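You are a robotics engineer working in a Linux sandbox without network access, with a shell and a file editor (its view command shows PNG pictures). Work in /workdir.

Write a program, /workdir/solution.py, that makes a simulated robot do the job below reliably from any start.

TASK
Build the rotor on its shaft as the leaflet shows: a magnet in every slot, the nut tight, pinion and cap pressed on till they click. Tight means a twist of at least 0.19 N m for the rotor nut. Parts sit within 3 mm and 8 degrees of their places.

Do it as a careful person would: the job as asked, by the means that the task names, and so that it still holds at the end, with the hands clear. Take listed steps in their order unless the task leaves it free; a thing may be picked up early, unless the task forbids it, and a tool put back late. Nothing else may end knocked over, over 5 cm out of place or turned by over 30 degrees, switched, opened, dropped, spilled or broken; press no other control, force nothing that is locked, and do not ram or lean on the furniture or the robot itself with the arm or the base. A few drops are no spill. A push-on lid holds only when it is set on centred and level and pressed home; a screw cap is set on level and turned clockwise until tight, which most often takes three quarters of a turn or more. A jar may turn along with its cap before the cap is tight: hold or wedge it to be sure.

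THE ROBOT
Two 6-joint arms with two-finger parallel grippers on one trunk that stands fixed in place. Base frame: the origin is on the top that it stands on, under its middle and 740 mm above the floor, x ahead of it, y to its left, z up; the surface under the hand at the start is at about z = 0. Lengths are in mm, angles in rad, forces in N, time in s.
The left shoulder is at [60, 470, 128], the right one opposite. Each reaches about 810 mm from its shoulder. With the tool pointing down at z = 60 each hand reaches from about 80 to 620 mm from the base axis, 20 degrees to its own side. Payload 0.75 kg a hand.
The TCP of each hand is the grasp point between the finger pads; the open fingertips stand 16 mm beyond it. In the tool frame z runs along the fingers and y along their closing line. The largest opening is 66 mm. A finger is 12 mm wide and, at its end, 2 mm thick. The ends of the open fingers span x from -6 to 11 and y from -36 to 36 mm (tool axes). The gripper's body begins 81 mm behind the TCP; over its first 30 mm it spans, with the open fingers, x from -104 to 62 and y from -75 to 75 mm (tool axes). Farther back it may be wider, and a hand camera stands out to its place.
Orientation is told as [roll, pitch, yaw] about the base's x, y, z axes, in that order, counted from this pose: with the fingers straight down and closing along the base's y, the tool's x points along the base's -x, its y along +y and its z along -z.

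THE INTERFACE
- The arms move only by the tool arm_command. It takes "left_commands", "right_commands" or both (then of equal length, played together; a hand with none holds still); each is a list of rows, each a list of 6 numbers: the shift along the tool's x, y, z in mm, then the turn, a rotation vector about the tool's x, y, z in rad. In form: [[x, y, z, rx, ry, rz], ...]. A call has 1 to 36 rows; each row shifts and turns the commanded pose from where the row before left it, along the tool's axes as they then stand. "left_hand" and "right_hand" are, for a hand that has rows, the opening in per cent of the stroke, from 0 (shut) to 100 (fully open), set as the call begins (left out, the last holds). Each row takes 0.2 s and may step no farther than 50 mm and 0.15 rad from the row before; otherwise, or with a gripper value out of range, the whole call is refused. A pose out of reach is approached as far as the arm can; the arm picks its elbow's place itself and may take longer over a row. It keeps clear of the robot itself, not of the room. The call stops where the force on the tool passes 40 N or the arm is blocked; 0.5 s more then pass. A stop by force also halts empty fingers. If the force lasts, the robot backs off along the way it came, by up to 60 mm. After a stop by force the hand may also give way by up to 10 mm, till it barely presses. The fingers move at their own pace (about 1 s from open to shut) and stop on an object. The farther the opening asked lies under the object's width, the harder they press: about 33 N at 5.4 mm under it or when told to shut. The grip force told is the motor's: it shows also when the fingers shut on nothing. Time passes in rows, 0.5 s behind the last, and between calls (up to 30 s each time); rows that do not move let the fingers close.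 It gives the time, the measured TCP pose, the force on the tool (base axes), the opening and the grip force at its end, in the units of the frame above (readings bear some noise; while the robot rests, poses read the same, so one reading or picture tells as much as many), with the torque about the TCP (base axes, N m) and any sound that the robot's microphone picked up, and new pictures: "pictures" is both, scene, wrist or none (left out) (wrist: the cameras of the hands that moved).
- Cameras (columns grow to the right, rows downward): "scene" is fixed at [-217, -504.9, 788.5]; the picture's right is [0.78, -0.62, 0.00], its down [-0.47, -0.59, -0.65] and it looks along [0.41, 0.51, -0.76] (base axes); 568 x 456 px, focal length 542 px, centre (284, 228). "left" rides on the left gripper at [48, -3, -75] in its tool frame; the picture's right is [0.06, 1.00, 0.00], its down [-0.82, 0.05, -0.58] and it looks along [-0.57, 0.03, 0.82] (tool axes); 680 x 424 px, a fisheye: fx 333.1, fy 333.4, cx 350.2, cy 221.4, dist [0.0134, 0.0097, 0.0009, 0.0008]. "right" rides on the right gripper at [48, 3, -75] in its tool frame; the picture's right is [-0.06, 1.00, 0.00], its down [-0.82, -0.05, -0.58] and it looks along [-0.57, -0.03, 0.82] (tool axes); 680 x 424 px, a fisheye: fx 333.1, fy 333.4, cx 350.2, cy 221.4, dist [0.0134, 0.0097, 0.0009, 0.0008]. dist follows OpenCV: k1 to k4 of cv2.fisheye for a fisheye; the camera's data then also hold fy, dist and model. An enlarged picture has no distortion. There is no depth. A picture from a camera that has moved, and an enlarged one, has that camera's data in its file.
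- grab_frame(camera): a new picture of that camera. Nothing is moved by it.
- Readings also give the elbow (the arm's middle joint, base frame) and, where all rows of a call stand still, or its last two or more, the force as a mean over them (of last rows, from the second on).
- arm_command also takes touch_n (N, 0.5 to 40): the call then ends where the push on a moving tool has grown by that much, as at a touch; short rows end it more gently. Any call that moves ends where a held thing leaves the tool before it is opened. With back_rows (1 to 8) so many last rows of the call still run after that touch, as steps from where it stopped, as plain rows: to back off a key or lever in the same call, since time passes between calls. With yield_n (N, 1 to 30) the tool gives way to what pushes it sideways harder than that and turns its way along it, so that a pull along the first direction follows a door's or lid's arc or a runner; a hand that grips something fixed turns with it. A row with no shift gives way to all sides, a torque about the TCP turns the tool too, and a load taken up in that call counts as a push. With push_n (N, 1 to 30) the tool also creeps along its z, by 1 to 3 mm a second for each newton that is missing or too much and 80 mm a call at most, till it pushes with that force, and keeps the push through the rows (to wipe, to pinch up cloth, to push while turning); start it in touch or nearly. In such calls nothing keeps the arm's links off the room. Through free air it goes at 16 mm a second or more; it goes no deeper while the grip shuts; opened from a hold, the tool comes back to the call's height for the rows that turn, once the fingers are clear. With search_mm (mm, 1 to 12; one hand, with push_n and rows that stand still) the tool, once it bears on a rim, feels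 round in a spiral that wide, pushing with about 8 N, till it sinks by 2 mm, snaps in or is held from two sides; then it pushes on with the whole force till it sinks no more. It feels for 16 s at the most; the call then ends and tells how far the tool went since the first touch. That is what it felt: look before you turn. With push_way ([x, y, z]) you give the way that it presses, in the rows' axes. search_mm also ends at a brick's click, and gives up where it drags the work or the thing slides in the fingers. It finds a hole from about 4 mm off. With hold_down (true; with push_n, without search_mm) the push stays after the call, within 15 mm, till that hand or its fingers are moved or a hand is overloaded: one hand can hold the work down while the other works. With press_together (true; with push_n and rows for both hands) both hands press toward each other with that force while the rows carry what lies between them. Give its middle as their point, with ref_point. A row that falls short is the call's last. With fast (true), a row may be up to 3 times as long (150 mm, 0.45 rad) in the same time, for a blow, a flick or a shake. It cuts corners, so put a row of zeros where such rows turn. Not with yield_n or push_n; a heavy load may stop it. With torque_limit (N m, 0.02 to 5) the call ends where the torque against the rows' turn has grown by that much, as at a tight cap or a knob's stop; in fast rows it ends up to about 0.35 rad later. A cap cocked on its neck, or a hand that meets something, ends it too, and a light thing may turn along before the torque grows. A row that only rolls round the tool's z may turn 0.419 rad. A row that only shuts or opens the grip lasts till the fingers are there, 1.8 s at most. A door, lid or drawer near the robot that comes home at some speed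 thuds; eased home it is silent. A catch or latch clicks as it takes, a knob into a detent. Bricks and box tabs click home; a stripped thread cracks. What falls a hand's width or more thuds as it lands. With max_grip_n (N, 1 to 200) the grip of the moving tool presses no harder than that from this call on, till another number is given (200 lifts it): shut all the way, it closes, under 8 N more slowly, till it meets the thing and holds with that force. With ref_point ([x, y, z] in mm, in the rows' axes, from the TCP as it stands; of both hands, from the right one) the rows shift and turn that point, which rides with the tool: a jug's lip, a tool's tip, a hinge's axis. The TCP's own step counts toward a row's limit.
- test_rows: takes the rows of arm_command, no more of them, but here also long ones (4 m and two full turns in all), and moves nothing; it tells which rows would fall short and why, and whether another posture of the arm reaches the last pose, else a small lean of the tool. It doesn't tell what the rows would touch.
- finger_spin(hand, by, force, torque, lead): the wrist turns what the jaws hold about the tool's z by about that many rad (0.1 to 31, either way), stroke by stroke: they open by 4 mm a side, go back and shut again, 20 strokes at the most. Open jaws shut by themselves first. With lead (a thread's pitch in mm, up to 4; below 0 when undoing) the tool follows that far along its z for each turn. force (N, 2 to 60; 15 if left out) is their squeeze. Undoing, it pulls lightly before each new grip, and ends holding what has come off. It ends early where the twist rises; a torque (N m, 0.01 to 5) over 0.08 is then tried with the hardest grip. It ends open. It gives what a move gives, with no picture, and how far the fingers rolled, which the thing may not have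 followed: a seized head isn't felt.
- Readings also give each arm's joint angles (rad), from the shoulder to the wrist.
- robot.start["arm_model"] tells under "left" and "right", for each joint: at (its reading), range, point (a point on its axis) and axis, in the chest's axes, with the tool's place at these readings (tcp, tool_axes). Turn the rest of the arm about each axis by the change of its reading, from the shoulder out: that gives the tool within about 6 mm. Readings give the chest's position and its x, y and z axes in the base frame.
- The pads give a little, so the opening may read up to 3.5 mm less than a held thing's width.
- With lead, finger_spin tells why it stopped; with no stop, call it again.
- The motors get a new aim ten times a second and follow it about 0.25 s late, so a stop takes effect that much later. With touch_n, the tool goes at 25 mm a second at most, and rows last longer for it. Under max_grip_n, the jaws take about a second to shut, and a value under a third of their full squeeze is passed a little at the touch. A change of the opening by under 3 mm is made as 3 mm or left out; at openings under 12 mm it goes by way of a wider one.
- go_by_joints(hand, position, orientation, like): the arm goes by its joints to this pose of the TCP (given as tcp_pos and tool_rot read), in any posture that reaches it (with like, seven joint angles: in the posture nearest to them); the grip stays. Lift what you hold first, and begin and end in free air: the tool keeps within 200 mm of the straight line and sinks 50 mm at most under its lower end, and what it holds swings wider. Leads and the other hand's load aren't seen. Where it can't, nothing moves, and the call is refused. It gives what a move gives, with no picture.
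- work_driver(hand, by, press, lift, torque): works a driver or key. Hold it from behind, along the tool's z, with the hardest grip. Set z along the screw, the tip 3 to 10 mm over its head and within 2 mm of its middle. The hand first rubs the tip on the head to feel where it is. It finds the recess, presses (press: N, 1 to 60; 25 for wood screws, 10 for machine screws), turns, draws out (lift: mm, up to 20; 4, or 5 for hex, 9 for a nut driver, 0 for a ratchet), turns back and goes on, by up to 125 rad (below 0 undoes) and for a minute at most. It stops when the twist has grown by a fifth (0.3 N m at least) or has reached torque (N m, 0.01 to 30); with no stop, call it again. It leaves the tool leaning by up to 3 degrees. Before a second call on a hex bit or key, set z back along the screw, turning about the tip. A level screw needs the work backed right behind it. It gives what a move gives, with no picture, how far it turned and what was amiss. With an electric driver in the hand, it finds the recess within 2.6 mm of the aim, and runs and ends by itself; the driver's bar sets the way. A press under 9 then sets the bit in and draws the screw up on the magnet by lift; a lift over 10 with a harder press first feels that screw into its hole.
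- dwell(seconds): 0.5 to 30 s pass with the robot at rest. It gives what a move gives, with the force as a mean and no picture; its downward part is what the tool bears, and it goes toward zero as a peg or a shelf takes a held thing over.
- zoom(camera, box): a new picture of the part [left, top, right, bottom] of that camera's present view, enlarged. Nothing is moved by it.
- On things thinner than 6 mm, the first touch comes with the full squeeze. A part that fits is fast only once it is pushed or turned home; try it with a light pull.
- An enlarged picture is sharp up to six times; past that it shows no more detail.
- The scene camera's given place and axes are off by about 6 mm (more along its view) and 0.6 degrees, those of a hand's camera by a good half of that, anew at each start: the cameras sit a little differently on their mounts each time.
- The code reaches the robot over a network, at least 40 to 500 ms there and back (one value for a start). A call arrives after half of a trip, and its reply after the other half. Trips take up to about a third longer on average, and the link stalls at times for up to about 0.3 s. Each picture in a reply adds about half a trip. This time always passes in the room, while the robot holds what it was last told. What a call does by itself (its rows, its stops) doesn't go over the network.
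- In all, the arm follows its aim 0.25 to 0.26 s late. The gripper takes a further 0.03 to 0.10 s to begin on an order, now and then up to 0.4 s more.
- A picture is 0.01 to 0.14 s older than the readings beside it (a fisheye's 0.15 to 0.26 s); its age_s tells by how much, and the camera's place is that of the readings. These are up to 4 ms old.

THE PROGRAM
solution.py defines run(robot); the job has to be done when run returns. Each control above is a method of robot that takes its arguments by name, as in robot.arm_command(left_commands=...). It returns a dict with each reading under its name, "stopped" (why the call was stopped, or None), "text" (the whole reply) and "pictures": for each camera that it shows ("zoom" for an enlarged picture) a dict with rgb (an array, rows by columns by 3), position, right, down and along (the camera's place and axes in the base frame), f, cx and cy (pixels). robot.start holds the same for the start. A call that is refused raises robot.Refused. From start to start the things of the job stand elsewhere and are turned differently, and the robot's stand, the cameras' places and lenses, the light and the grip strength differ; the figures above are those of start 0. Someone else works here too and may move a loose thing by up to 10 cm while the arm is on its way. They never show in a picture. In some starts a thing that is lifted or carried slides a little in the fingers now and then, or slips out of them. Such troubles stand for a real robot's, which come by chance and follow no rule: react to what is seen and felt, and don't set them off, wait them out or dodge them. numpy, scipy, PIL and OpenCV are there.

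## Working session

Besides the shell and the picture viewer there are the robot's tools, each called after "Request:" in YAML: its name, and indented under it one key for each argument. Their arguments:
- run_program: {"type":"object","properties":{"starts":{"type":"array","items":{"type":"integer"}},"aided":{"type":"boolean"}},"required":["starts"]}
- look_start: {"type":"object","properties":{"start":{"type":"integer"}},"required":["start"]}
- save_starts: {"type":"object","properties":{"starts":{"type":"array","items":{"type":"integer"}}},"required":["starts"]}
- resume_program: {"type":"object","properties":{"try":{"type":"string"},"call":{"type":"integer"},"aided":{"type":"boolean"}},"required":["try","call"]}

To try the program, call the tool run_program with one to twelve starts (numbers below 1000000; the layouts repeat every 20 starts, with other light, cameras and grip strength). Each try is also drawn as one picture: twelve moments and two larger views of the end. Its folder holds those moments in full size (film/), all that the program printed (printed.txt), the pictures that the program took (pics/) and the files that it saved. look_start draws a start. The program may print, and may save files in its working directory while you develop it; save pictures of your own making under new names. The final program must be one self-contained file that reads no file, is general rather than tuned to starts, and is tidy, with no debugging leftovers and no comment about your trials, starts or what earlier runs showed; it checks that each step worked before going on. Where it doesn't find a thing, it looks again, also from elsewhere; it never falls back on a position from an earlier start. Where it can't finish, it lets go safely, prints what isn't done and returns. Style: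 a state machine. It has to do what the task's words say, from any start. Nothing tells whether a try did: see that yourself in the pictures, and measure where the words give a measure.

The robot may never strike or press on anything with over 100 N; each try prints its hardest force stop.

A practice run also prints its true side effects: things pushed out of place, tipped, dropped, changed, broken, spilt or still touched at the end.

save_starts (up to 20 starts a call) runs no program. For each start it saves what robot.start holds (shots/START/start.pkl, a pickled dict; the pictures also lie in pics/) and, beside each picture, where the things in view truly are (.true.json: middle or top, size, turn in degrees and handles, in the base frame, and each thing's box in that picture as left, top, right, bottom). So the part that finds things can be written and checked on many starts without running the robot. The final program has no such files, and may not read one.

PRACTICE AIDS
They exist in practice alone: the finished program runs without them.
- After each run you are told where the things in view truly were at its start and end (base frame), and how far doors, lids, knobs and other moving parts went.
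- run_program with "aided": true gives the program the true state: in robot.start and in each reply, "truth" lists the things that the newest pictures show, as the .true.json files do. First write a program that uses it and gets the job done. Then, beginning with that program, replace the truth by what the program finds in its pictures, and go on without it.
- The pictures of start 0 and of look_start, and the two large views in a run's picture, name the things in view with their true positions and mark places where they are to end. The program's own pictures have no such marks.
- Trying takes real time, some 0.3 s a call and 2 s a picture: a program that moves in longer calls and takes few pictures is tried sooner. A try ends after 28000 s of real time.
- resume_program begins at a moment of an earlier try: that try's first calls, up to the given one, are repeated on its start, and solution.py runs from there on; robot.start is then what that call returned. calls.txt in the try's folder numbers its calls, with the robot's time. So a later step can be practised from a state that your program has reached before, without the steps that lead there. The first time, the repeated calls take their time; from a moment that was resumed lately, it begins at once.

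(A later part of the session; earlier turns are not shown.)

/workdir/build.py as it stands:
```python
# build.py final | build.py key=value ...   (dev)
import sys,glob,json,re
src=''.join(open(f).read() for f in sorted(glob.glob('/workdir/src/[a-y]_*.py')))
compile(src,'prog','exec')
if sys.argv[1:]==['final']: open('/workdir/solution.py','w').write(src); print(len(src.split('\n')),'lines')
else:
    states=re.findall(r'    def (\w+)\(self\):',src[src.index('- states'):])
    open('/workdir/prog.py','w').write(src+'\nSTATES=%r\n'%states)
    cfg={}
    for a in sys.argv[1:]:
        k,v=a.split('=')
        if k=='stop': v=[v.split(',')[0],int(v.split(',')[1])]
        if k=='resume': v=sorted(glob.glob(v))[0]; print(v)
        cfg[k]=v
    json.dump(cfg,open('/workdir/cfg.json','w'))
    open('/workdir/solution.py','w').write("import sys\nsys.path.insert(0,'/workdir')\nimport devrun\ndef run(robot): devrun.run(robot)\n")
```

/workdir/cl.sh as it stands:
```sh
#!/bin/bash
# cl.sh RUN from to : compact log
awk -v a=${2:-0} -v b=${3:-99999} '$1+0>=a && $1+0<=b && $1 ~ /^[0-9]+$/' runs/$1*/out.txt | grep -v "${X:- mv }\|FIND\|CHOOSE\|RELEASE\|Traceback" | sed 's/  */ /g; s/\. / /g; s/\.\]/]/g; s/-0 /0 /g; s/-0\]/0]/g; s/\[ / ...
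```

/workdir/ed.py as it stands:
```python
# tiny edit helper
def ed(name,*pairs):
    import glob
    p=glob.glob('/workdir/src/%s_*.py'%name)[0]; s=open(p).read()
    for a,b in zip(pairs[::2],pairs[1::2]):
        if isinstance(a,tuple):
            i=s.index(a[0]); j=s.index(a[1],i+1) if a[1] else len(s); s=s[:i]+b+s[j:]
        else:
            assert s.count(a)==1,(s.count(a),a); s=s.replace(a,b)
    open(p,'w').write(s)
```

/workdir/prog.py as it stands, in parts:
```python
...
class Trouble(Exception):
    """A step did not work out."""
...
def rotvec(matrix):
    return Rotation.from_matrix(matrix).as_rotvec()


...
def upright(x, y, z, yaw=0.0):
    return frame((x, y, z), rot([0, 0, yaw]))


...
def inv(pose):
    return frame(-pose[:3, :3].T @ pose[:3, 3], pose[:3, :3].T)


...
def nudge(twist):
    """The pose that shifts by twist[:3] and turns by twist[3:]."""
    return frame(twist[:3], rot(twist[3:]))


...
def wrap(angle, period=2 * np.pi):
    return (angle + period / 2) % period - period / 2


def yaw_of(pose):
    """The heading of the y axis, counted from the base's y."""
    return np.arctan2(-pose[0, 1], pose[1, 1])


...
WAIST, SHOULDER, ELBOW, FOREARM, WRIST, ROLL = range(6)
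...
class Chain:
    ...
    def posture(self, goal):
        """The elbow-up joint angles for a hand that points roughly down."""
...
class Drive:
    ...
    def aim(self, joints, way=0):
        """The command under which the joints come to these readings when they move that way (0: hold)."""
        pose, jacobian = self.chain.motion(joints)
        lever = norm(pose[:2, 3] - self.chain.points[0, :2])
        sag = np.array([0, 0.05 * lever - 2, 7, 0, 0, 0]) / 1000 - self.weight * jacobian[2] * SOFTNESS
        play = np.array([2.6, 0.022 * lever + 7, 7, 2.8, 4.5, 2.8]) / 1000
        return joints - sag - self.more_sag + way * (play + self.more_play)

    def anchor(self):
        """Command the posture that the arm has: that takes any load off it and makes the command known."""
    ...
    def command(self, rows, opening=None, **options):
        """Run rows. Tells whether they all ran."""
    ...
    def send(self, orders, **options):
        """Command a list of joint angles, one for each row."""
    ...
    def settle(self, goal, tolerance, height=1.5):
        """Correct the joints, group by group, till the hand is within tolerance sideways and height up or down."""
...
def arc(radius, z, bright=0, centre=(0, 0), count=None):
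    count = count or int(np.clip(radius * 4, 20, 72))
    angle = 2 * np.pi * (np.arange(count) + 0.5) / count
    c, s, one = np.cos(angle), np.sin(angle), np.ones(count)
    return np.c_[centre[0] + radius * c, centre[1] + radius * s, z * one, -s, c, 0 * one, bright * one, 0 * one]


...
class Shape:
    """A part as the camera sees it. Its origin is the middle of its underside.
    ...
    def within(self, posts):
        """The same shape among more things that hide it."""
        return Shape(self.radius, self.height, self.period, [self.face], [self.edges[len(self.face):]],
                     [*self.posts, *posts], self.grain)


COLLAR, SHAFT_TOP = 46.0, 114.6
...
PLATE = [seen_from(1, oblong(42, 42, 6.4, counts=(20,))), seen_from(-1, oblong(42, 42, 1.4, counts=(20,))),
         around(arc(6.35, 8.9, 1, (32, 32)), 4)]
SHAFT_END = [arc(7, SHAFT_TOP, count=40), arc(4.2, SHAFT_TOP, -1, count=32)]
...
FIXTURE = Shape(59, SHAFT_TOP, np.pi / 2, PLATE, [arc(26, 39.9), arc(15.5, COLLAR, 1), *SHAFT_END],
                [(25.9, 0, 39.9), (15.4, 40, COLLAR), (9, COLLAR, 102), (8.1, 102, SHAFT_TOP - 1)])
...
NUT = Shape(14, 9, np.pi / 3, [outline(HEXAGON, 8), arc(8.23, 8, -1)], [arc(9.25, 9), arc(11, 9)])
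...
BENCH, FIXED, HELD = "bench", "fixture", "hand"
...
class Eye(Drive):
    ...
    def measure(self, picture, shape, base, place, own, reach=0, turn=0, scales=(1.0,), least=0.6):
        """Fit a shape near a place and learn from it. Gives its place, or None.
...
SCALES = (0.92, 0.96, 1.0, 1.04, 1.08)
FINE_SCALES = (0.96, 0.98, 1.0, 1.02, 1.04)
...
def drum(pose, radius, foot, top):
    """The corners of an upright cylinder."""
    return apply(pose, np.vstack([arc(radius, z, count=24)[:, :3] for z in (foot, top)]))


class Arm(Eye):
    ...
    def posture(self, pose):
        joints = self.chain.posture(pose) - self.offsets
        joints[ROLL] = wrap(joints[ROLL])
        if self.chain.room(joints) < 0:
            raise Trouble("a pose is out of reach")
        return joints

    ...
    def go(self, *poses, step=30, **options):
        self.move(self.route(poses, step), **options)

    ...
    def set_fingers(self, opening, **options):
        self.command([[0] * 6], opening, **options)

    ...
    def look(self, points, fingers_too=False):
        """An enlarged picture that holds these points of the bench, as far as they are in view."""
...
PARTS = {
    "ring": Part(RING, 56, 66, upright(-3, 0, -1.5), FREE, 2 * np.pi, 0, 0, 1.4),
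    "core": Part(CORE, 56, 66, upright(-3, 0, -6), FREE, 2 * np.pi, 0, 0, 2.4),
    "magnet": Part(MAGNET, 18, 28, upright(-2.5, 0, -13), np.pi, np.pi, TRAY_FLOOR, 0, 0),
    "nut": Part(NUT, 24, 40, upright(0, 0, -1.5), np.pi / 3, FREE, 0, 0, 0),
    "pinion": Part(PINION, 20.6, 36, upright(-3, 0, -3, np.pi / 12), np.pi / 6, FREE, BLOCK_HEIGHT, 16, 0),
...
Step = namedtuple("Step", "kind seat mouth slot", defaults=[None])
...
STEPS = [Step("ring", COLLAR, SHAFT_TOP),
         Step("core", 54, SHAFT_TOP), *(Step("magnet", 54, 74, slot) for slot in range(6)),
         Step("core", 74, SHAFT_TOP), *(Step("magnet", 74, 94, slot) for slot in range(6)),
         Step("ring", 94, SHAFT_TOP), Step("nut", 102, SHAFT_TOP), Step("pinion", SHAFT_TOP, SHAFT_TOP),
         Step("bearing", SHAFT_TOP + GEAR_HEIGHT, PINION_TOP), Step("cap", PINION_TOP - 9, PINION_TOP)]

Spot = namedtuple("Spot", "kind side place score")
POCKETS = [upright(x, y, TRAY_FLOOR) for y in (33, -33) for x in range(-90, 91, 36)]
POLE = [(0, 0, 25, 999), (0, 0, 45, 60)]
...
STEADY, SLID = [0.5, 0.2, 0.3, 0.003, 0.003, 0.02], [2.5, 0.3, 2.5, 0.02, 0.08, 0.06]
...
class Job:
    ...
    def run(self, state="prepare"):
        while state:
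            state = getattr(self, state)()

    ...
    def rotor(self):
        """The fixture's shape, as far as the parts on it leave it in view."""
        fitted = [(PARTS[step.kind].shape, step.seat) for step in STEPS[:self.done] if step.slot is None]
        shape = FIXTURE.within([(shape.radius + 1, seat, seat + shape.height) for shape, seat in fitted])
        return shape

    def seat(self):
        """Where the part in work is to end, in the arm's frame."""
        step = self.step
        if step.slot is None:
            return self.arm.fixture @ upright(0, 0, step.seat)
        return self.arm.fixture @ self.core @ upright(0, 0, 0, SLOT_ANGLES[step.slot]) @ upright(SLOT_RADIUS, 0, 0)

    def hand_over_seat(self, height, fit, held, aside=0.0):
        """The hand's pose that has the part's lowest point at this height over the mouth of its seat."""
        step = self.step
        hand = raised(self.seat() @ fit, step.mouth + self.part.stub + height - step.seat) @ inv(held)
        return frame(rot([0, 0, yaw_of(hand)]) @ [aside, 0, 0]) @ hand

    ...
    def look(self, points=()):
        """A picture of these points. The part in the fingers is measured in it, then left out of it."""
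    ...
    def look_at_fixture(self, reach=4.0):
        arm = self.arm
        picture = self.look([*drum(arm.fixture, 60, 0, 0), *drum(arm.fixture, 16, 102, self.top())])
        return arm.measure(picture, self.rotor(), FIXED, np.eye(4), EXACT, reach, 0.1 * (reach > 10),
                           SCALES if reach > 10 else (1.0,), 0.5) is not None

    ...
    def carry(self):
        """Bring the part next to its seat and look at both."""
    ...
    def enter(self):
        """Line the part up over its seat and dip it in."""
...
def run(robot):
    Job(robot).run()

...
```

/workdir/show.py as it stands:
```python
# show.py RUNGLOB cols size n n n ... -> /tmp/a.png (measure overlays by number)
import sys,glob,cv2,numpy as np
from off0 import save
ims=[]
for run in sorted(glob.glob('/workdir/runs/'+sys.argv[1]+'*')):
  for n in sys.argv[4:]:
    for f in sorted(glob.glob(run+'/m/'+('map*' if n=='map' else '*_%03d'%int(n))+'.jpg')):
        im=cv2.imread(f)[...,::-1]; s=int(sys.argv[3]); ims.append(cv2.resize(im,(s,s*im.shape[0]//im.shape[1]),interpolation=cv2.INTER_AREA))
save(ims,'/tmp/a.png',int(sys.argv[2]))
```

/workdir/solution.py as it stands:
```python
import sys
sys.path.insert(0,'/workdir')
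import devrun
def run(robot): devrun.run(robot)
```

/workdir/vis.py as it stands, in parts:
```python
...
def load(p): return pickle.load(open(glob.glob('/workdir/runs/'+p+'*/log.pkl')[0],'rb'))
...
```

```bash
cd /workdir && W=260 ./cl.sh 023
```

```text
 394 771.0 see 001 l hand r14 q0.91 v0.81 s0 hand[0 0 0 0 0 0] own[0 0 0 0.3 0 0.2]
 394 771.0 see 002 l fixture r59 q0.95 v0.58 s0 hand[0.1 0 0 0.5 -0.2 -1.3] own[0 0 0 0 0 0]
 394 771.0 miss [-0.13 -0.04] 8.114171740455987
 395 773.0 near rel [-0.1 0.3 2.1] tilt 7 roll -0.075 w 23.2 [-1.2, 6.1, -3.5] [-0.3, -0.05, 0.01]
 396 773.0 see 003 l hand r14 q0.88 v0.81 s0 hand[0 0 0 0 0 0] own[0 0 0 0.1 0 -1.4]
 396 773.0 see 004 l fixture r59 q0.94 v0.58 s3 hand[0.3 0 0 0.2 -0.7 -0.2] own[0 0 0 0 0 0]
 396 773.0 near rel [0 0 2.1] tilt 8 roll -0.075 w 23.2 None None
 397 775.2 dipped rel [-0.8 -1.5 -5.3] tilt 10 roll -0.071 w 23.2 [-1.6, -0.1, -0.5] [-0.22, -0.1, 0.03]
 398 775.2 see 005 l hand r14 q0.98 v0.81 s3 hand[0 0 0 0 0 0] own[-0.7 0 0.3 -0.4 -1.8 1 ]
 398 775.2 see 006 l fixture r59 q0.96 v0.57 s1 hand[-0.1 -0.1 -0.2 -0.1 0.8 -0.2] own[0 0 0 0 0 0]
 398 775.2 dipped rel [-1.1 -0.7 -5.2] tilt 11 roll -0.071 w 23.2 None None
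 398 775.2 axis [0.01 -0.01 1 ] [-3.05 3.05]
 399 776.5 first rel [-0.8 -0.5 -5.3] tilt 11 roll -0.601 w 23.2 [1.0, -6.2, 2.8] [-0.01, -0.01, 0.06]
 400 777.4 first rel [-0.6 -0.5 -5.3] tilt 12 roll -1.13 w 23.2 [-0.3, -0.1, -0.8] [-0.2, -0.07, 0.05]
 401 778.4 first rel [-0.6 -0.5 -5.4] tilt 13 roll -1.661 w 23.2 [-1.0, 2.9, -4.4] [-0.38, -0.18, 0.02]
 402 779.4 first rel [-0.8 -0.6 -5.4] tilt 12 roll -2.193 w 23.2 [-1.4, 3.1, -2.4] [-0.25, -0.03, 0.04]
 403 780.3 first rel [-1 -0.6 -5.6] tilt 13 roll -2.729 w 23.2 [-1.7, 3.5, -4.5] [-0.33, -0.06, 0.06]
 405 784.4 back rel [0.8 -0.2 -5.8] tilt 14 roll 2.482 w 40.3 [-0.4, -0.9, 1.4] [0.18, 0.09, 0.03]
 406 784.4 see 007 l fixture r28 q0.98 v0.75 s1 hand[2.4 -0.3 0.1 3.2 -4.6 3.5] own[0 0 0 0 0.2 0 ]
 406 784.4 see 008 l fixture r14 q0.98 v1.00 s1 hand[0.1 -0.1 0 0.5 0.2 0.7] own[0.1 0.1 -1.2 0.7 1.4 111.2]
 406 784.4 nut [0.1 0.05 108.75 0 0 -1.77]
 411 792.5 settled rel [-0.1 0.6 -5.7] tilt 4 roll 2.597 w 40.3 [1.8, -5.3, 1.8] [0.3, 0.02, 0.05]
 412 793.7 shut rel [-0.7 0.4 -5.8] tilt 7 roll 2.599 w 23.2 [1.5, -4.7, 1.4] [0.09, 0.15, -0.02]
 413 796.8 turned rel [-0.3 1.9 -6.8] tilt 8 roll -2.626 w 23.2 [-0.7, 2.6, 0.0] [0.15, -0.04, 0.03]
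 415 801.1 back rel [-0.5 1.9 -6.2] tilt 9 roll 2.592 w 40.3 [-2.5, 7.5, -5.0] [-0.19, -0.1, -0.05]
 416 801.1 see 009 l fixture r28 q1.00 v0.75 s1 hand[-0.4 -0.2 0.2 -0.4 0.7 -0.2] own[0 -0.1 0 0.9 0.2 0 ]
 416 801.1 see 010 l fixture r14 q0.98 v1.00 s0 hand[0 -0.1 0 0.2 -0.1 0.3] own[0.1 0 -1.2 2 0.5 24.1]
 416 801.1 nut [0.08 0.01 107.57 0 0 -1.76]
 419 806.0 settled rel [0.2 0.1 -7.1] tilt 7 roll 2.598 w 40.3 [0.2, 0.9, -2.5] [-0.22, -0.19, 0.01]
 420 807.1 shut rel [-0.4 0.1 -7.2] tilt 6 roll 2.598 w 23.2 [-1.3, 0.8, -0.9] [-0.18, -0.08, 0.02]
 421 810.3 turned rel [0.8 0.9 -8.3] tilt 11 roll -2.624 w 23.2 [2.2, -4.5, 0.0] [0.19, 0.01, 0.02]
 423 814.4 back rel [0.1 0.4 -7.6] tilt 9 roll 2.587 w 40.3 [-0.2, 1.2, -1.7] [-0.1, -0.04, 0.04]
 424 814.4 see 011 l fixture r28 q1.00 v0.71 s0 hand[0 0 0 0.2 -0.2 0 ] own[0 0 0 0.3 0.1 0 ]
 424 814.4 see 012 l fixture r14 q0.99 v1.00 s1 hand[0.1 0 0 0.1 -0.1 0.2] own[0.1 0.1 -1.2 0.8 0.5 135.4]
 424 814.4 nut [0.08 0.13 106.3 0 0 -1.65]
 425 816.2 settled rel [0.1 0.3 -7.4] tilt 7 roll 2.713 w 40.3 [0.2, -1.8, 0.7] [0.19, -0.01, -0.02]
 426 817.2 shut rel [-0.4 0 -7.4] tilt 8 roll 2.724 w 23.2 [-0.4, 0.6, -0.6] [-0.13, 0.07, -0.02]
 427 820.4 turned rel [0.1 0.7 -8.1] tilt 10 roll -2.504 w 23.2 [-2.7, 7.7, -3.5] [-0.13, -0.1, 0.0]
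 429 824.5 back rel [0.8 0.3 -7.2] tilt 11 roll 2.709 w 40.3 [-0.2, 0.2, -1.4] [0.03, -0.03, -0.01]
 430 824.5 see 013 l fixture r28 q1.00 v0.74 s0 hand[0 0.4 0 0.5 -0.5 -0.6] own[-0.1 0 0 0.1 -0.3 0 ]
 430 824.5 see 014 l fixture r14 q0.97 v1.00 s1 hand[0.2 0 0 0.1 -0.3 0.2] own[0 0.2 -1.2 -0.1 0.2 85 ]
 430 824.5 nut [0.04 0.16 105.04 0 0 -1.58]
 437 835.7 settled rel [-0.1 0.6 -6.7] tilt 8 roll 2.79 w 40.3 [-0.2, 1.2, -2.5] [0.2, 0.13, 0.05]
 438 836.8 shut rel [-0.7 -0.4 -6.6] tilt 3 roll 2.791 w 23.2 [2.4, -6.1, 0.8] [0.25, 0.2, -0.02]
 439 840.0 turned rel [0.9 1 -7 ] tilt 7 roll -2.432 w 22.9 [-0.9, 3.8, -2.0] [0.21, 0.12, 0.08]
 441 844.1 back rel [-0.1 -0.1 -6.5] tilt 3 roll 2.778 w 40.0 [0.9, -2.5, -0.4] [0.16, 0.1, 0.02]
 442 844.1 see 015 l fixture r28 q1.00 v0.72 s0 hand[-0.1 0 -0.1 0.4 0 0 ] own[0 -0.1 0 0.4 0.2 0 ]
 442 844.1 see 016 l fixture r14 q0.99 v1.00 s0 hand[0.1 0 0 0.1 -0.1 0.1] own[0 0.1 -1.1 0.8 1.4 126.5]
 442 844.1 nut [0 0.06 103.87 0 0 -1.46]
 444 847.5 settled rel [0.3 -0.4 -10.2] tilt 4 roll 2.908 w 40.0 [0.6, -1.9, -0.8] [-0.12, -0.09, -0.05]
 445 848.7 shut rel [-0.6 -0.6 -10.2] tilt 5 roll 2.909 w 23.2 [0.4, -2.1, -0.1] [-0.1, 0.12, -0.01]
 446 850.8 TEXT arm_command stopped in row 8 (left hand): the torque grew by the amount asked; the commanded pose is now the measured one stopped in row 8 (left hand): the torque grew by the amount asked; the commanded pose is now the measured one
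 446 850.8 turned rel [-6.8 7.4 -10.1] tilt 37 roll 0.53 w 18.0 [-4.9, 9.7, 9.4] [-0.18, -0.07, -0.27]
 449 855.7 TEXT arm_command stopped in row 8 (left hand): the force on the tool passed its limit at 53 N (the readings are from after the stop); the commanded pose is now the measured one left hand out of reach, approached as far as the arm can: row 7 (row 7: 
 449 855.7 back rel [-21.9 -14.1 -7.2] tilt 45 roll 2.884 w 39.7 [-0.3, -0.6, -2.9] [-0.03, 0.12, -0.11]
 450 855.7 see 017 l fixture r28 q0.58 v0.67 s13 FAIL
 450 855.7 see 018 l fixture r14 q0.94 v0.50 s9 hand[-0.8 1.2 0 0.1 0.5 -4.5] own[-0.2 -0.2 1 18.9 -1.3 -79.9]
 450 855.7 nut [-0.15 -0.25 104.72 0.02 0.01 -1.6 ]
 451 856.7 TEXT go_by_joints None stops so far: 1, the hardest at 53 N
 452 858.3 TEXT arm_command None stops so far: 1, the hardest at 53 N
 453 859.8 TEXT arm_command None stops so far: 1, the hardest at 53 N
 454 861.4 TEXT arm_command None stops so far: 1, the hardest at 53 N
 455 863.0 TEXT arm_command None stops so far: 1, the hardest at 53 N
 455 863.0 settled rel [-0.4 -0.3 -10.5] tilt 6 roll 2.767 w 39.4 [2.7, -9.7, 1.3] [0.28, 0.04, 0.03]
 456 863.9 TEXT arm_command None stops so far: 1, the hardest at 53 N
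 456 863.9 shut rel [-1.2 -0.4 -10.7] tilt 6 roll 2.768 w 23.2 [2.3, -6.4, 0.6] [0.08, -0.06, 0.02]
 457 864.9 TEXT arm_command stopped in row 3 (left hand): the torque grew by the amount asked; the commanded pose is now the measured one stops so far: 1, the hardest at 53 N | stopped in row 3 (left hand): the torque grew by the amount asked; the commanded po
 457 864.9 turned rel [-4.4 -11.5 -6.9] tilt 47 roll 2.514 w 2.2 [3.9, -22.4, -3.7] [-0.27, 0.12, -0.05]
 458 866.1 TEXT arm_command None stops so far: 1, the hardest at 53 N
 459 866.9 TEXT go_by_joints None stops so far: 1, the hardest at 53 N
 460 867.8 TEXT arm_command None left hand out of reach, approached as far as the arm can: row 2 (row 2: joint 6 at its end (1 is at the shoulder); short by 1.0 mm and 0.279 rad) | stops so far: 1, the hardest at 53 N
 460 867.8 back rel [-1.6 -2.7 -8.6] tilt 14 roll 3.055 w 40.0 [2.0, -8.5, 2.7] [0.31, 0.03, -0.06]
 461 867.8 see 019 l fixture r28 q1.00 v0.71 s2 hand[0.6 -0.7 0.4 -0.8 -1.3 1 ] own[0 0.1 0 -0.4 0.1 0 ]
 461 867.8 see 020 l fixture r14 q0.98 v1.00 s1 hand[0.2 -0.1 0 0 -0.4 0 ] own[0 0.2 0.8 -2.5 -0.9 -361.9]
 461 867.8 nut [0 0.17 103.32 0 0 -1.68]
 462 868.9 TEXT go_by_joints None stops so far: 1, the hardest at 53 N
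 463 870.8 TEXT arm_command None stops so far: 1, the hardest at 53 N
 464 872.4 TEXT arm_command None stops so far: 1, the hardest at 53 N
 464 872.4 settled rel [0.6 0.1 -11.3] tilt 2 roll 2.695 w 40.0 [-2.0, 3.6, -2.8] [0.02, -0.07, 0.04]
 465 873.5 TEXT arm_command None stops so far: 1, the hardest at 53 N
 465 873.5 shut rel [-0.5 -0.2 -11.3] tilt 1 roll 2.695 w 23.2 [1.5, -4.0, 0.5] [0.15, -0.02, 0.03]
 466 875.1 TEXT arm_command stopped in row 4 (left hand): the torque grew by the amount asked; the commanded pose is now the measured one stops so far: 1, the hardest at 53 N | stopped in row 4 (left hand): the torque grew by the amount asked; the commanded po
 466 875.1 slow 0.25 rel [-1.7 -0.5 -11.2] tilt 3 roll 2.576 w 23.2 [-3.3, 5.7, 0.9] [-0.26, -0.1, -0.01]
 467 875.8 TEXT go_by_joints None stops so far: 1, the hardest at 53 N
 468 876.6 TEXT arm_command None stops so far: 1, the hardest at 53 N
 468 876.6 more rel [-1.8 -0.5 -11.2] tilt 3 roll 2.576 w 23.2 [0.9, -4.8, 1.4] [0.33, -0.03, 0.26]
 469 877.4 TEXT arm_command None stops so far: 1, the hardest at 53 N
 469 877.4 more rel [-1.8 -0.5 -11.2] tilt 4 roll 2.571 w 23.2 [-1.6, 0.2, 0.5] [0.19, -0.08, 0.36]
 470 878.2 TEXT arm_command None stops so far: 1, the hardest at 53 N
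 470 878.2 more rel [-1.8 -0.5 -11.3] tilt 5 roll 2.563 w 23.2 [-0.4, -2.4, 0.6] [0.19, -0.04, 0.45]
 471 879.0 TEXT arm_command None stops so far: 1, the hardest at 53 N
 471 879.0 more rel [-1.8 -0.6 -11.2] tilt 6 roll 2.546 w 23.2 [-1.4, 0.3, 0.4] [0.19, -0.03, 0.39]
 472 879.8 TEXT arm_command None stops so far: 1, the hardest at 53 N
 472 879.8 more rel [-1.8 -0.6 -11.2] tilt 6 roll 2.532 w 23.2 [-2.8, 5.0, -0.5] [-0.19, -0.05, 0.43]
 473 880.5 TEXT arm_command None stops so far: 1, the hardest at 53 N
 473 880.5 more rel [-1.9 -0.9 -11.2] tilt 7 roll 2.51 w 23.2 [-1.3, -1.5, -0.4] [0.26, -0.07, 0.4]
 474 881.3 TEXT arm_command None stops so far: 1, the hardest at 53 N
 474 881.3 more rel [-1.9 -0.8 -11.2] tilt 4 roll 2.503 w 23.2 [-3.0, 5.3, 0.0] [-0.18, -0.12, 0.38]
 475 882.0 TEXT arm_command None stops so far: 1, the hardest at 53 N
 475 882.0 more rel [-2 -1.1 -11.2] tilt 7 roll 2.481 w 23.2 [-1.2, -0.9, 0.3] [0.3, -0.09, 0.35]
 476 882.8 TEXT go_by_joints None stops so far: 1, the hardest at 53 N
 476 882.8 anch rel [-2 -1.1 -11.2] tilt 7 roll 2.481 w 23.2 [-0.1, -1.8, 0.5] [0.21, -0.09, 0.03]
 477 883.8 TEXT arm_command None stops so far: 1, the hardest at 53 N
 478 883.8 see 021 l fixture r28 q1.00 v0.68 s1 hand[-0.1 -0.8 -0.3 -1.1 0.5 0.8] own[0 0 0 0.2 0.1 0 ]
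 478 883.8 see 022 l fixture r14 q0.99 v1.00 s0 hand[0.1 0 0 0.2 -0.1 0.2] own[0 0.1 1.4 -1.2 1.1 140.4]
 478 883.8 nut [0.05 0.08 103.37 0 0 -1.75]
```

```bash
cd /workdir
grep -h -o '"rotor nut"[^}]*' shots/*/pics/*.true.json | head -3; python3 - <<'EOF'
import json,glob
seen=set()
for f in glob.glob('/workdir/shots/*/pics/*.true.json'):
    d=json.load(open(f))
    for t in (d if isinstance(d,list) else d.get('things',[])):
        if t['name'] not in seen: seen.add(t['name']); print(t)
EOF
python3 - <<'EOF'
import sys; sys.path.insert(0,'/workdir')
from ed import ed
ed('b','''        self.text = reply["text"]
''','''        self.torque = reply[side + "_ft_torque"][2]
        self.text = reply["text"]
''',
'''    def dipped(self''','''    def twist(self, angle, pace=0.41, **options):
        """Roll the wrist clockwise, by at most pace in a row. Tells whether it went all the way."""
        if self.order is None:
            self.anchor()
        count = int(np.ceil(abs(angle) / pace))
        rows = [[0, 0, 0, 0, 0, round(angle / count, 4)]] * count if count else []
        for row in rows:
            self.order = self.order @ nudge(row)
        return all(self.command(rows[i:i + 36], **options) for i in range(0, count, 36))

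    def press(self, joints, force):
        """Lean toward a posture below the present one with a force straight down. Tells whether it clicked."""
        way = np.eye(6)[SHOULDER] * np.sign(self.dipped(joints, 1) - joints)
        orders = []
        for self.weight in np.linspace(self.weight, -force, 5)[1:]:
            orders.append(self.aim(joints, way))
        self.send(orders + orders[-1:] * 2)
        return "click" in self.text

    def dipped(self''')
ed('h','BLOCK_HEIGHT, 16, 0)','BLOCK_HEIGHT, 12, 0)','Step("nut", 102, SHAFT_TOP)','Step("nut", 103.2, SHAFT_TOP)',
'STEADY, SLID =','PITCH, ROLL_END, TIGHT = 1.5, 2.9, 0.36\nSTEADY, SLID =',
'''            return "lower"
''','''            return "screw" if self.step.kind == "nut" else "lower"
''',
'''    def release(self):''','''    def screw(self):
        """Turn the nut down stroke by stroke, the last of its way slowly, till it resists."""
        arm, step = self.arm, self.step
        nut = arm.hand() @ self.held
        self.held = None
        for _ in range(14):
            stroke = arm.joints[ROLL] + ROLL_END
            quick = np.clip((nut[2, 3] - step.seat - 0.7) * 2 * np.pi / PITCH, 0, stroke)
            if not (arm.twist(quick, torque_limit=0.3) and arm.twist(stroke - quick, 0.06, torque_limit=0.2)):
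                if "torque" in arm.text and self.tighten():
                    return "release"
            nut = self.regrip_nut(nut)
        raise Trouble("the nut does not get tight")

    def release(self):''',
'''    def lock_on(''','''    def look_at_nut(self, nut):
        """Measure the nut on the shaft against the ring under it."""
        arm = self.arm
        picture = arm.look(drum(arm.fixture, 32, STACK_TOP, SHAFT_TOP))
        arm.measure(picture, STACK, FIXED, np.eye(4), [0.2, 0.2, 0.1, 0.002, 0.002, 0.01], 4, 0, FINE_SCALES)
        nut = upright(0, 0, nut[2, 3], yaw_of(inv(arm.fixture) @ nut))
        nut = arm.measure(picture, NUT.within([(8.1, 0, SHAFT_TOP - nut[2, 3])]), FIXED, nut,
                          [0.3, 0.3, 3, 0.01, 0.01, 0.3], 4, np.pi, SCALES)
        if nut is None:
            raise Trouble("the nut does not show on the shaft")
        return arm.fixture @ upright(0, 0, nut[2, 3], yaw_of(nut))

    def regrip_nut(self, nut):
        """Let go of the nut, roll back and take it by its flats. Gives its place."""
        arm, part = self.arm, self.part
        arm.anchor()
        arm.set_fingers(part.opening)
        arm.twist(arm.joints[ROLL] - ROLL_END + part.turn / 2)
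        nut = self.look_at_nut(nut)
        hand = nut @ inv(part.grip)
        hand = hand @ upright(0, 0, 0, wrap(yaw_of(arm.hand()) - yaw_of(hand), part.turn) + yaw_of(hand) - yaw_of(arm.hand())) 
        return nut

    def lock_on(''')
ed('h',('        hand = hand @ upright(0, 0, 0, wrap(','    def lock_on('),'''        hand = hand @ upright(0, 0, 0, part.turn * round(yaw_of(inv(hand) @ arm.hand()) / part.turn))
        arm.settle(arm.posture(hand), 0.7, 0.8)
        arm.set_fingers(0)
        if abs(arm.width - part.width) > 2.5:
            raise Trouble("the fingers missed the nut")
        return nut

    def tighten(self):
        """Twist the seated nut in small steps. Tells whether it took the full torque."""
        torques = []
        while len(torques) < 12 and np.sum(np.greater(torques, TIGHT)) < 2 and self.arm.twist(0.015):
            torques.append(self.arm.torque)
        self.note = torques
        self.arm.anchor()
        return np.sum(np.greater(torques, TIGHT - 0.06)) >= 2

''')
ed('c','RING = Shape','STACK = Shape(28, STACK_TOP, 0, [arc(28, STACK_TOP)])\nRING = Shape','COLLAR, SHAFT_TOP = 46.0, 114.6','COLLAR, STACK_TOP, SHAFT_TOP = 46.0, 102.0, 114.6')
EOF
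python3 build.py resume=runs/020_start21/ck/0390* stop=enter,17
```

```text
{'name': 'brass end ring', 'centre': [45.0, 106.0, 4.0], 'size': [56.0, 56.0, 8.0], 'yaw': -130.0, 'tilt': 0, 'foot_top_z': [0.0, 8.0], 'box': [232, 222, 256, 244]}
{'name': 'slotted rotor core', 'centre': [183.0, 148.0, 10.0], 'size': [56.0, 56.0, 20.0], 'yaw': -176.0, 'tilt': 0, 'foot_top_z': [0.0, 20.0], 'box': [280, 181, 307, 208]}
{'name': 'rotor magnet', 'centre': [23.0, -92.0, 16.0], 'size': [5.0, 18.0, 20.0], 'yaw': -93.0, 'tilt': 0, 'foot_top_z': [6.0, 26.0], 'box': [272, 309, 283, 319]}
{'name': 'pinion bearing', 'centre': [307.0, 259.0, 5.0], 'size': [30.0, 30.0, 9.0], 'yaw': -113.0, 'tilt': 0, 'foot_top_z': [0.0, 9.0], 'box': [131, 123, 147, 139]}
runs/020_start21/ck/0390_enter_16.pklTraceback (most recent call last):
  File "<stdin>", line 88, in <module>
  File "/workdir/ed.py", line 9, in ed
    assert s.count(a)==1,(s.count(a),a); s=s.replace(a,b)
           ^^^^^^^^^^^^^
AssertionError: (2, 'RING = Shape')
```

Request:
resume_program:
  try: "020_start21"
  call: 390

```text
start 21: the program ran to its end; ended at 795 s after 19 calls; force stops 0; side effects: none; picture: runs/024_start21/film.png
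truly, at the start (base frame, mm): brass end ring middle [40.0, 95.0, 4.0], turned -160.0 degrees; brass end ring middle [41.0, 322.0, 4.0], turned 154.0 degrees; slotted rotor core middle [153.0, 143.0, 10.0], turned -172.0 degrees; slotted rotor core middle [251.0, 319.0, 10.0], turned -179.0 degrees; rotor magnet middle [63.0, -90.0, 16.0], turned -81.0 degrees; rotor magnet middle [68.0, -126.0, 16.0], turned -81.0 degrees; rotor magnet middle [73.0, -161.0, 16.0], turned -81.0 degrees; rotor magnet middle [79.0, -197.0, 16.0], turned -81.0 degrees; rotor magnet middle [84.0, -233.0, 16.0], turned -81.0 degrees; rotor magnet middle [89.0, -268.0, 16.0], turned -81.0 degrees; rotor magnet middle [128.0, -80.0, 16.0], turned -81.0 degrees; rotor magnet middle [133.0, -116.0, 16.0], turned -81.0 degrees; rotor magnet middle [138.0, -152.0, 16.0], turned -81.0 degrees; rotor magnet middle [144.0, -187.0, 16.0], turned -81.0 degrees; rotor magnet middle [149.0, -223.0, 16.0], turned -81.0 degrees; rotor magnet middle [154.0, -259.0, 16.0], turned -81.0 degrees
truly, at the end (base frame, mm): brass end ring middle [201.0, 40.0, 98.0], turned 180.0 degrees; brass end ring middle [200.0, 40.0, 50.0], turned 179.0 degrees; slotted rotor core middle [201.0, 40.0, 64.0], turned -178.0 degrees; slotted rotor core middle [200.0, 40.0, 84.0], turned 180.0 degrees; pinion bearing middle [347.0, 207.0, 5.0], turned -102.0 degrees; rotor nut middle [200.0, 40.0, 112.0], turned -56.0 degrees; sun pinion middle [275.0, -87.0, 30.0], turned -85.0 degrees; retaining cap middle [210.0, -228.0, 8.0], turned -116.0 degrees; rotor shaft middle [200.0, 40.0, 63.0], turned 179.0 degrees; pinion block middle [275.0, -87.0, 10.0], turned -85.0 degrees; magnet comb middle [108.0, -174.0, 6.0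], turned -81.0 degrees; leaflet middle [459.0, -66.0, 133.0], turned -102.0 degrees
crash NameError("name 'STACK_TOP' is not defined")
```

```bash
cd /workdir && W=200 ./cl.sh 024
```

```text
 390 0.0 ENTER 16 nut
 393 769.5 see 001 l hand r14 q0.92 v0.81 s0 hand[0 0 0 0 0 0] own[0 0 0 0.2 -0.1 -0.3]
 393 769.5 see 002 l fixture r59 q0.92 v0.58 s0 hand[0.2 -0.1 0.1 0.4 -0.6 -1.2] own[0 0 0 0 0 0]
 395 771.3 see 003 l hand r14 q0.92 v0.81 s0 hand[0 0 0 0 0 0] own[0 0 0 0.2 0 0.1]
 395 771.3 see 004 l fixture r59 q0.95 v0.58 s1 hand[0.1 0.2 0 0.4 0 0.1] own[0 0 0 0 0 0]
 397 775.4 = miss [0.35 0.3 ]
 397 775.4 = sunk -0.985
 397 775.4 CARRY 16 nut
 399 777.9 see 005 l hand r14 q0.89 v0.82 s1 hand[0 0 0 -0.1 0 0 ] own[0.2 0 -0.1 -1.5 1.2 4.6]
 399 777.9 see 006 l fixture r59 q0.89 v0.93 s0 hand[0 0.1 -0.1 -0.7 0.5 0.2] own[0 0 0 0 0 0]
 399 777.9 ENTER 16 nut
 404 784.8 see 007 l hand r14 q0.90 v0.82 s0 hand[0 0 0 -0.1 0 0 ] own[0 0 0 -1.6 0.6 1.5]
 404 784.8 see 008 l fixture r59 q0.93 v0.58 s0 hand[0 -0.2 0.2 0 -0.2 -0.6] own[0 0 0 0 0 0]
 405 787.3 = miss [0.47 -0.22]
 405 787.3 = sunk 5.467
 405 787.3 SCREW 16 nut
```

```bash
cd /workdir && python3 - <<'EOF'
from ed import ed
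ed('c','\nRING = Shape','\nSTACK = Shape(28, STACK_TOP, 0, [arc(28, STACK_TOP)])\nRING = Shape','COLLAR, SHAFT_TOP = 46.0, 114.6','COLLAR, STACK_TOP, SHAFT_TOP = 46.0, 102.0, 114.6')
EOF
python3 build.py resume=runs/020_start21/ck/0390* stop=enter,17
```

```text
runs/020_start21/ck/0390_enter_16.pkl
```

Request:
resume_program:
  try: "020_start21"
  call: 390

```text
start 21: the program ran to its end; ended at 892 s after 76 calls; force stops 0; side effects: ipm pinion is still touched; picture: runs/025_start21/film.png
truly, at the start (base frame, mm): brass end ring middle [40.0, 95.0, 4.0], turned -160.0 degrees; brass end ring middle [41.0, 322.0, 4.0], turned 154.0 degrees; slotted rotor core middle [153.0, 143.0, 10.0], turned -172.0 degrees; slotted rotor core middle [251.0, 319.0, 10.0], turned -179.0 degrees; rotor magnet middle [63.0, -90.0, 16.0], turned -81.0 degrees; rotor magnet middle [68.0, -126.0, 16.0], turned -81.0 degrees; rotor magnet middle [73.0, -161.0, 16.0], turned -81.0 degrees; rotor magnet middle [79.0, -197.0, 16.0], turned -81.0 degrees; rotor magnet middle [84.0, -233.0, 16.0], turned -81.0 degrees; rotor magnet middle [89.0, -268.0, 16.0], turned -81.0 degrees; rotor magnet middle [128.0, -80.0, 16.0], turned -81.0 degrees; rotor magnet middle [133.0, -116.0, 16.0], turned -81.0 degrees; rotor magnet middle [138.0, -152.0, 16.0], turned -81.0 degrees; rotor magnet middle [144.0, -187.0, 16.0], turned -81.0 degrees; rotor magnet middle [149.0, -223.0, 16.0], turned -81.0 degrees; rotor magnet middle [154.0, -259.0, 16.0], turned -81.0 degrees
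truly, at the end (base frame, mm): brass end ring middle [200.0, 40.0, 98.0], turned 178.0 degrees; brass end ring middle [200.0, 40.0, 50.0], turned 177.0 degrees; slotted rotor core middle [200.0, 40.0, 64.0], turned 180.0 degrees; slotted rotor core middle [200.0, 40.0, 84.0], turned 178.0 degrees; pinion bearing middle [347.0, 207.0, 5.0], turned -102.0 degrees; rotor nut middle [200.0, 40.0, 107.0], turned 94.0 degrees; sun pinion middle [204.0, 58.0, 151.0], turned -149.0 degrees; retaining cap middle [210.0, -228.0, 8.0], turned -116.0 degrees; rotor shaft middle [200.0, 40.0, 63.0], turned 178.0 degrees; pinion block middle [275.0, -87.0, 10.0], turned -85.0 degrees; leaflet middle [459.0, -66.0, 133.0], turned -102.0 degrees; magnet comb middle [108.0, -174.0, 6.0], turned -81.0 degrees
```

```bash
cd /workdir && W=200 ./cl.sh 025; tail -5 runs/025*/out.txt
```

```text
 390 0.0 ENTER 16 nut
 394 771.1 see 001 l hand r14 q0.91 v0.81 s0 hand[0 0 0 0 0 0] own[0 0 0 0.3 0 0.1]
 394 771.1 see 002 l fixture r59 q0.95 v0.58 s0 hand[0.1 0 0 0.5 -0.2 -1.4] own[0 0 0 0 0 0]
 395 773.6 = miss [-0.13 -0.04]
 395 773.6 = sunk 5.269
 395 773.6 SCREW 16 nut
 400 781.1 see 003 l fixture r28 q1.00 v0.76 s2 hand[2.8 0 0.5 3.6 -5.5 3.3] own[0 0 0 0.3 0.2 0 ]
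 400 781.1 see 004 l fixture r14 q0.99 v1.00 s2 hand[0.2 -0.2 0 0.9 0.4 1.4] own[0.3 0 -0.6 1.8 0.9 432.9]
 407 792.8 see 005 l fixture r28 q1.00 v0.72 s12 hand[-0.5 0 -0.6 0.1 0.3 -0.1] own[0 -0.3 0.1 2.1 0.3 0 ]
 407 792.8 see 006 l fixture r14 q0.99 v1.00 s4 hand[0 -0.2 0 0.6 0.3 0.7] own[0.4 -0.2 -1 2.3 0.8 -5.2]
 417 809.7 see 007 l fixture r28 q1.00 v0.72 s2 hand[-0.3 -0.1 -0.1 -0.6 0.3 -0.3] own[0 -0.1 0 1.3 0.2 0 ]
 417 809.7 see 008 l fixture r14 q0.99 v1.00 s3 hand[0.1 -0.2 0 0.3 0.2 0.6] own[0.4 -0.1 -1.4 1.2 0.3 9.7]
 427 826.1 see 009 l fixture r28 q1.00 v0.74 s1 hand[-0.2 0.1 0.1 -0.1 0.2 -0.7] own[-0.1 -0.1 0 0.9 -0.8 0 ]
 427 826.1 see 010 l fixture r14 q0.98 v1.00 s1 hand[0.1 -0.1 0 0.2 0.1 0.4] own[0.3 0 -1.3 0 1 -32.5]
 435 841.0 see 011 l fixture r28 q1.00 v0.71 s1 hand[-0.2 0.1 0.1 -0.1 0 -0.4] own[-0.1 0 0 0.4 -0.9 0 ]
 435 841.0 see 012 l fixture r14 q1.00 v1.00 s1 hand[0.1 -0.1 0 0.1 0 0.3] own[0.2 0 -1.3 -0.2 0.8 8.3]
 439 852.4 TEXT arm_command stopped in row 27 (left hand): the torque grew by the amount asked; the commanded pose is now the measured one stopped in row 27 (left hand): the torque grew by the amount 
 452 862.4 = note [0.1, 0.17, 0.29, 0.32, 0.32, 0.32, 0.33, 0.35, 0.36, 0.37, 0.38]
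 453 864.2 INSPECT 16 nut
 455 866.1 see 013 l fixture r14 q0.79 v1.00 s3 hand[0.9 -1.5 0.4 -4.6 -3.3 1.9] own[0 -0.1 0.5 1.2 0.6 -54.5]
 455 866.1 = check [0.01 -0.06 0.46 0 0 -0.06]
 458 876.8 see 014 r bench r10.5 q0.99 v1.00 s0 hand[0.6 0.1 -0.1 0.6 -2.9 -1.2] own[0.4 -2.4 0 -0.3 -0.4 90.9]
 458 876.8 PICK 17 pinion
 464 886.4 see 015 r hand r10.5 q0.95 v0.70 s0 hand[0 0 0 0 0 0] own[0 -0.1 0.1 0.2 0 0.6]
 464 886.4 CARRY 17 pinion
 466 892.2 see 016 r hand r10.5 q0.95 v0.68 s0 hand[0 0 0 0 0 0] own[0 0 0 -0.2 0 -0.2]
 466 892.2 see 017 r fixture r59 q0.91 v0.96 s1 hand[0.1 -0.2 0.5 0.1 -3.9 9.7] own[0 0 0 0 0 0]
 466 892.2 stop
 464  886.4   see 015 r hand r10.5 q0.95 v0.70 s0 hand[-0. -0.  0.  0. -0.  0.] own[ 0.  -0.1  0.1  0.2 -0.   0.6]
 464  886.4 CARRY 17 pinion
 466  892.2   see 016 r hand r10.5 q0.95 v0.68 s0 hand[ 0. -0. -0. -0. -0. -0.] own[-0.   0.  -0.  -0.2 -0.  -0.2]
 466  892.2   see 017 r fixture r59 q0.91 v0.96 s1 hand[ 0.1 -0.2  0.5  0.1 -3.9  9.7] own[-0.  0. -0.  0.  0. -0.]
 466  892.2 stop
```

```bash
cd /workdir && python3 show.py 025 3 450 12 13 14 15 16 17; ls runs/025*/ck | tail -3; ls pics | head; ls runs/025*/film
```

```text
0458_pick_17.pkl
0464_carry_17.pkl
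0466_enter_17.pkl
00_766s.png
01_766s.png
02_807s.png
03_807s.png
04_807s.png
05_807s.png
06_852s.png
07_852s.png
08_852s.png
09_852s.png
10_892s.png
11_892s.png
```

View /tmp/a.png

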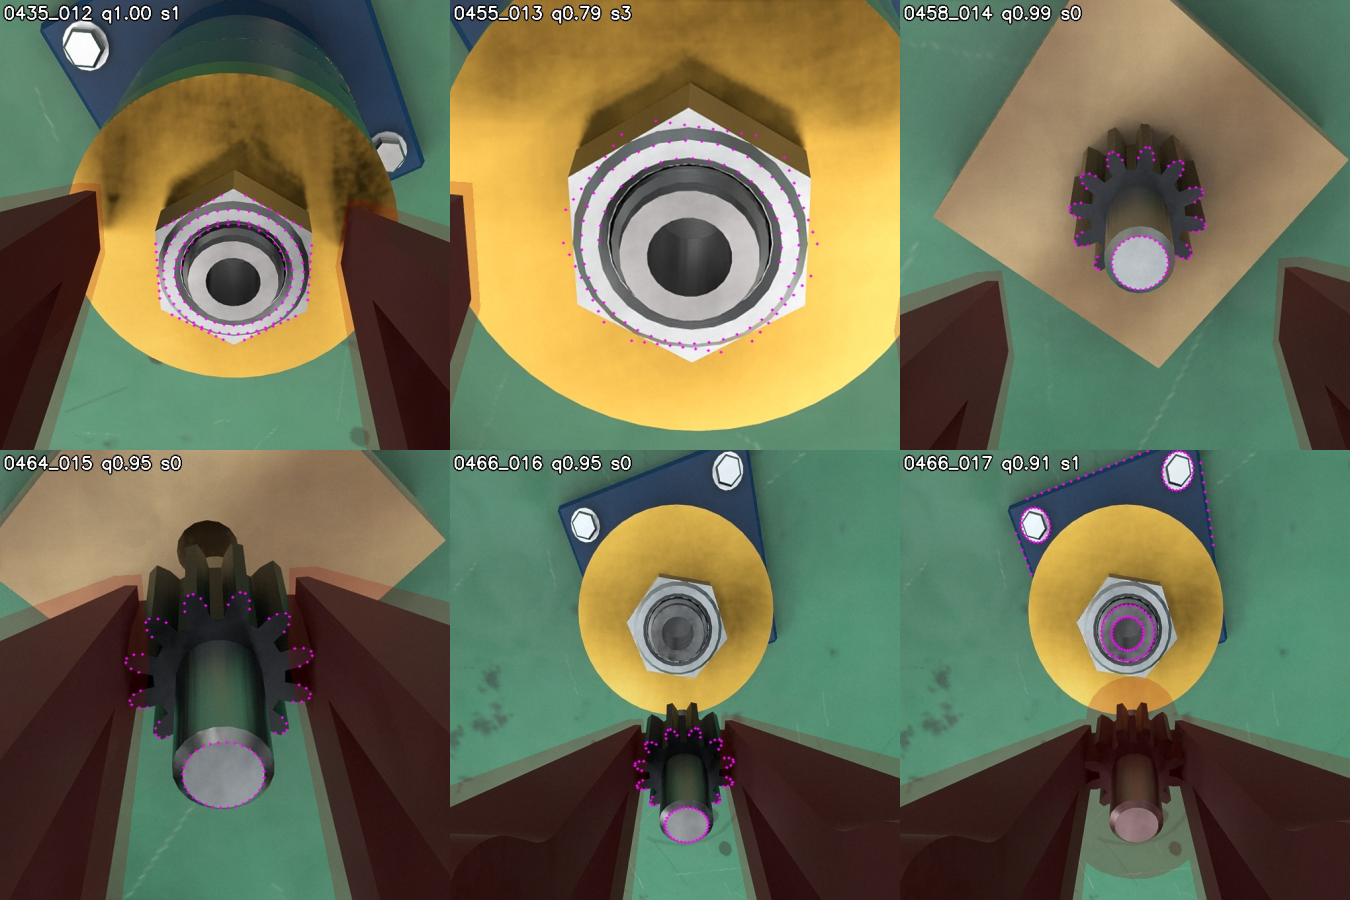

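```bash
cd /workdir && python3 - <<'EOF'
from ed import ed
ed('h',('        fitted = [(PARTS','    def seat('),'''        fitted = [(PARTS[step.kind].shape, step.seat) for step in STEPS[:self.done] if step.slot is None]
        posts = [(shape.radius + 1, seat, seat + shape.height) for shape, seat in fitted]
        return (STACKED if self.done >= NUT_STEP else FIXTURE).within(posts)

''','\nSpot = named','NUT_STEP = 16\n\nSpot = named')
ed('c','\nRING = Shape','\nSTACKED = Shape(59, SHAFT_TOP, np.pi / 2, PLATE, [STACK.edges, *SHAFT_END])\nRING = Shape')
EOF
cat > x1.py <<'EOF'
arm=job.arm
def st(t):
    g2=job.hand_over_seat(job.step.seat-job.step.mouth-job.part.stub,job.fit,job.held); h=arm.hand(); r=R.L[-1][3] or R.L[-2][3]
    log(t,'rel',(h[:3,3]-g2[:3,3]).round(1),'tilt',(rotvec(h[:3,:3]@g2[:3,:3].T)*1e3).round(),'w',arm.width,r.get(arm.side+'_wrist_force'),r.get(arm.side+'_ft_torque'))
while job.enter()!='lower': job.carry()
st('entered')
seated=job.hand_over_seat(job.step.seat-job.step.mouth-job.part.stub,job.fit,job.held)
arm.go(seated,step=4,free=False); st('lowered')
q=arm.posture(seated)
for f in (5,10,15,20,25,30):
    c=arm.press(q,f); st('press %d'%f)
    if c: break
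arm.press(q,0); st('eased'); arm.anchor(); st('anchored')
job.look_at_fixture(); st('looked')
job.run('release')
EOF
python3 build.py resume=runs/025_start21/ck/0466* exec=x1.py stop=enter,18
```

```text
runs/025_start21/ck/0466_enter_17.pkl
```

Request:
resume_program:
  try: "025_start21"
  call: 466

```text
start 21: the program ran to its end; ended at 947 s after 30 calls; force stops 2, the hardest at 40 N; side effects: ipm bearing is still touched; picture: runs/026_start21/film.png
truly, at the start (base frame, mm): brass end ring middle [40.0, 95.0, 4.0], turned -160.0 degrees; brass end ring middle [41.0, 322.0, 4.0], turned 154.0 degrees; slotted rotor core middle [153.0, 143.0, 10.0], turned -172.0 degrees; slotted rotor core middle [251.0, 319.0, 10.0], turned -179.0 degrees; rotor magnet middle [63.0, -90.0, 16.0], turned -81.0 degrees; rotor magnet middle [68.0, -126.0, 16.0], turned -81.0 degrees; rotor magnet middle [73.0, -161.0, 16.0], turned -81.0 degrees; rotor magnet middle [79.0, -197.0, 16.0], turned -81.0 degrees; rotor magnet middle [84.0, -233.0, 16.0], turned -81.0 degrees; rotor magnet middle [89.0, -268.0, 16.0], turned -81.0 degrees; rotor magnet middle [128.0, -80.0, 16.0], turned -81.0 degrees; rotor magnet middle [133.0, -116.0, 16.0], turned -81.0 degrees; rotor magnet middle [138.0, -152.0, 16.0], turned -81.0 degrees; rotor magnet middle [144.0, -187.0, 16.0], turned -81.0 degrees; rotor magnet middle [149.0, -223.0, 16.0], turned -81.0 degrees; rotor magnet middle [154.0, -259.0, 16.0], turned -81.0 degrees
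truly, at the end (base frame, mm): brass end ring middle [201.0, 40.0, 98.0], turned 180.0 degrees; brass end ring middle [200.0, 40.0, 50.0], turned 179.0 degrees; slotted rotor core middle [200.0, 40.0, 64.0], turned -179.0 degrees; slotted rotor core middle [201.0, 40.0, 84.0], turned 179.0 degrees; pinion bearing middle [208.0, 21.0, 166.0], turned -56.0 degrees; rotor nut middle [200.0, 40.0, 107.0], turned 96.0 degrees; sun pinion middle [200.0, 40.0, 124.0], turned -149.0 degrees; retaining cap middle [210.0, -228.0, 8.0], turned -116.0 degrees; rotor shaft middle [200.0, 40.0, 63.0], turned -180.0 degrees; pinion block middle [275.0, -87.0, 10.0], turned -85.0 degrees; leaflet middle [459.0, -66.0, 133.0], turned -102.0 degrees; magnet comb middle [108.0, -174.0, 6.0], turned -81.0 degrees
```

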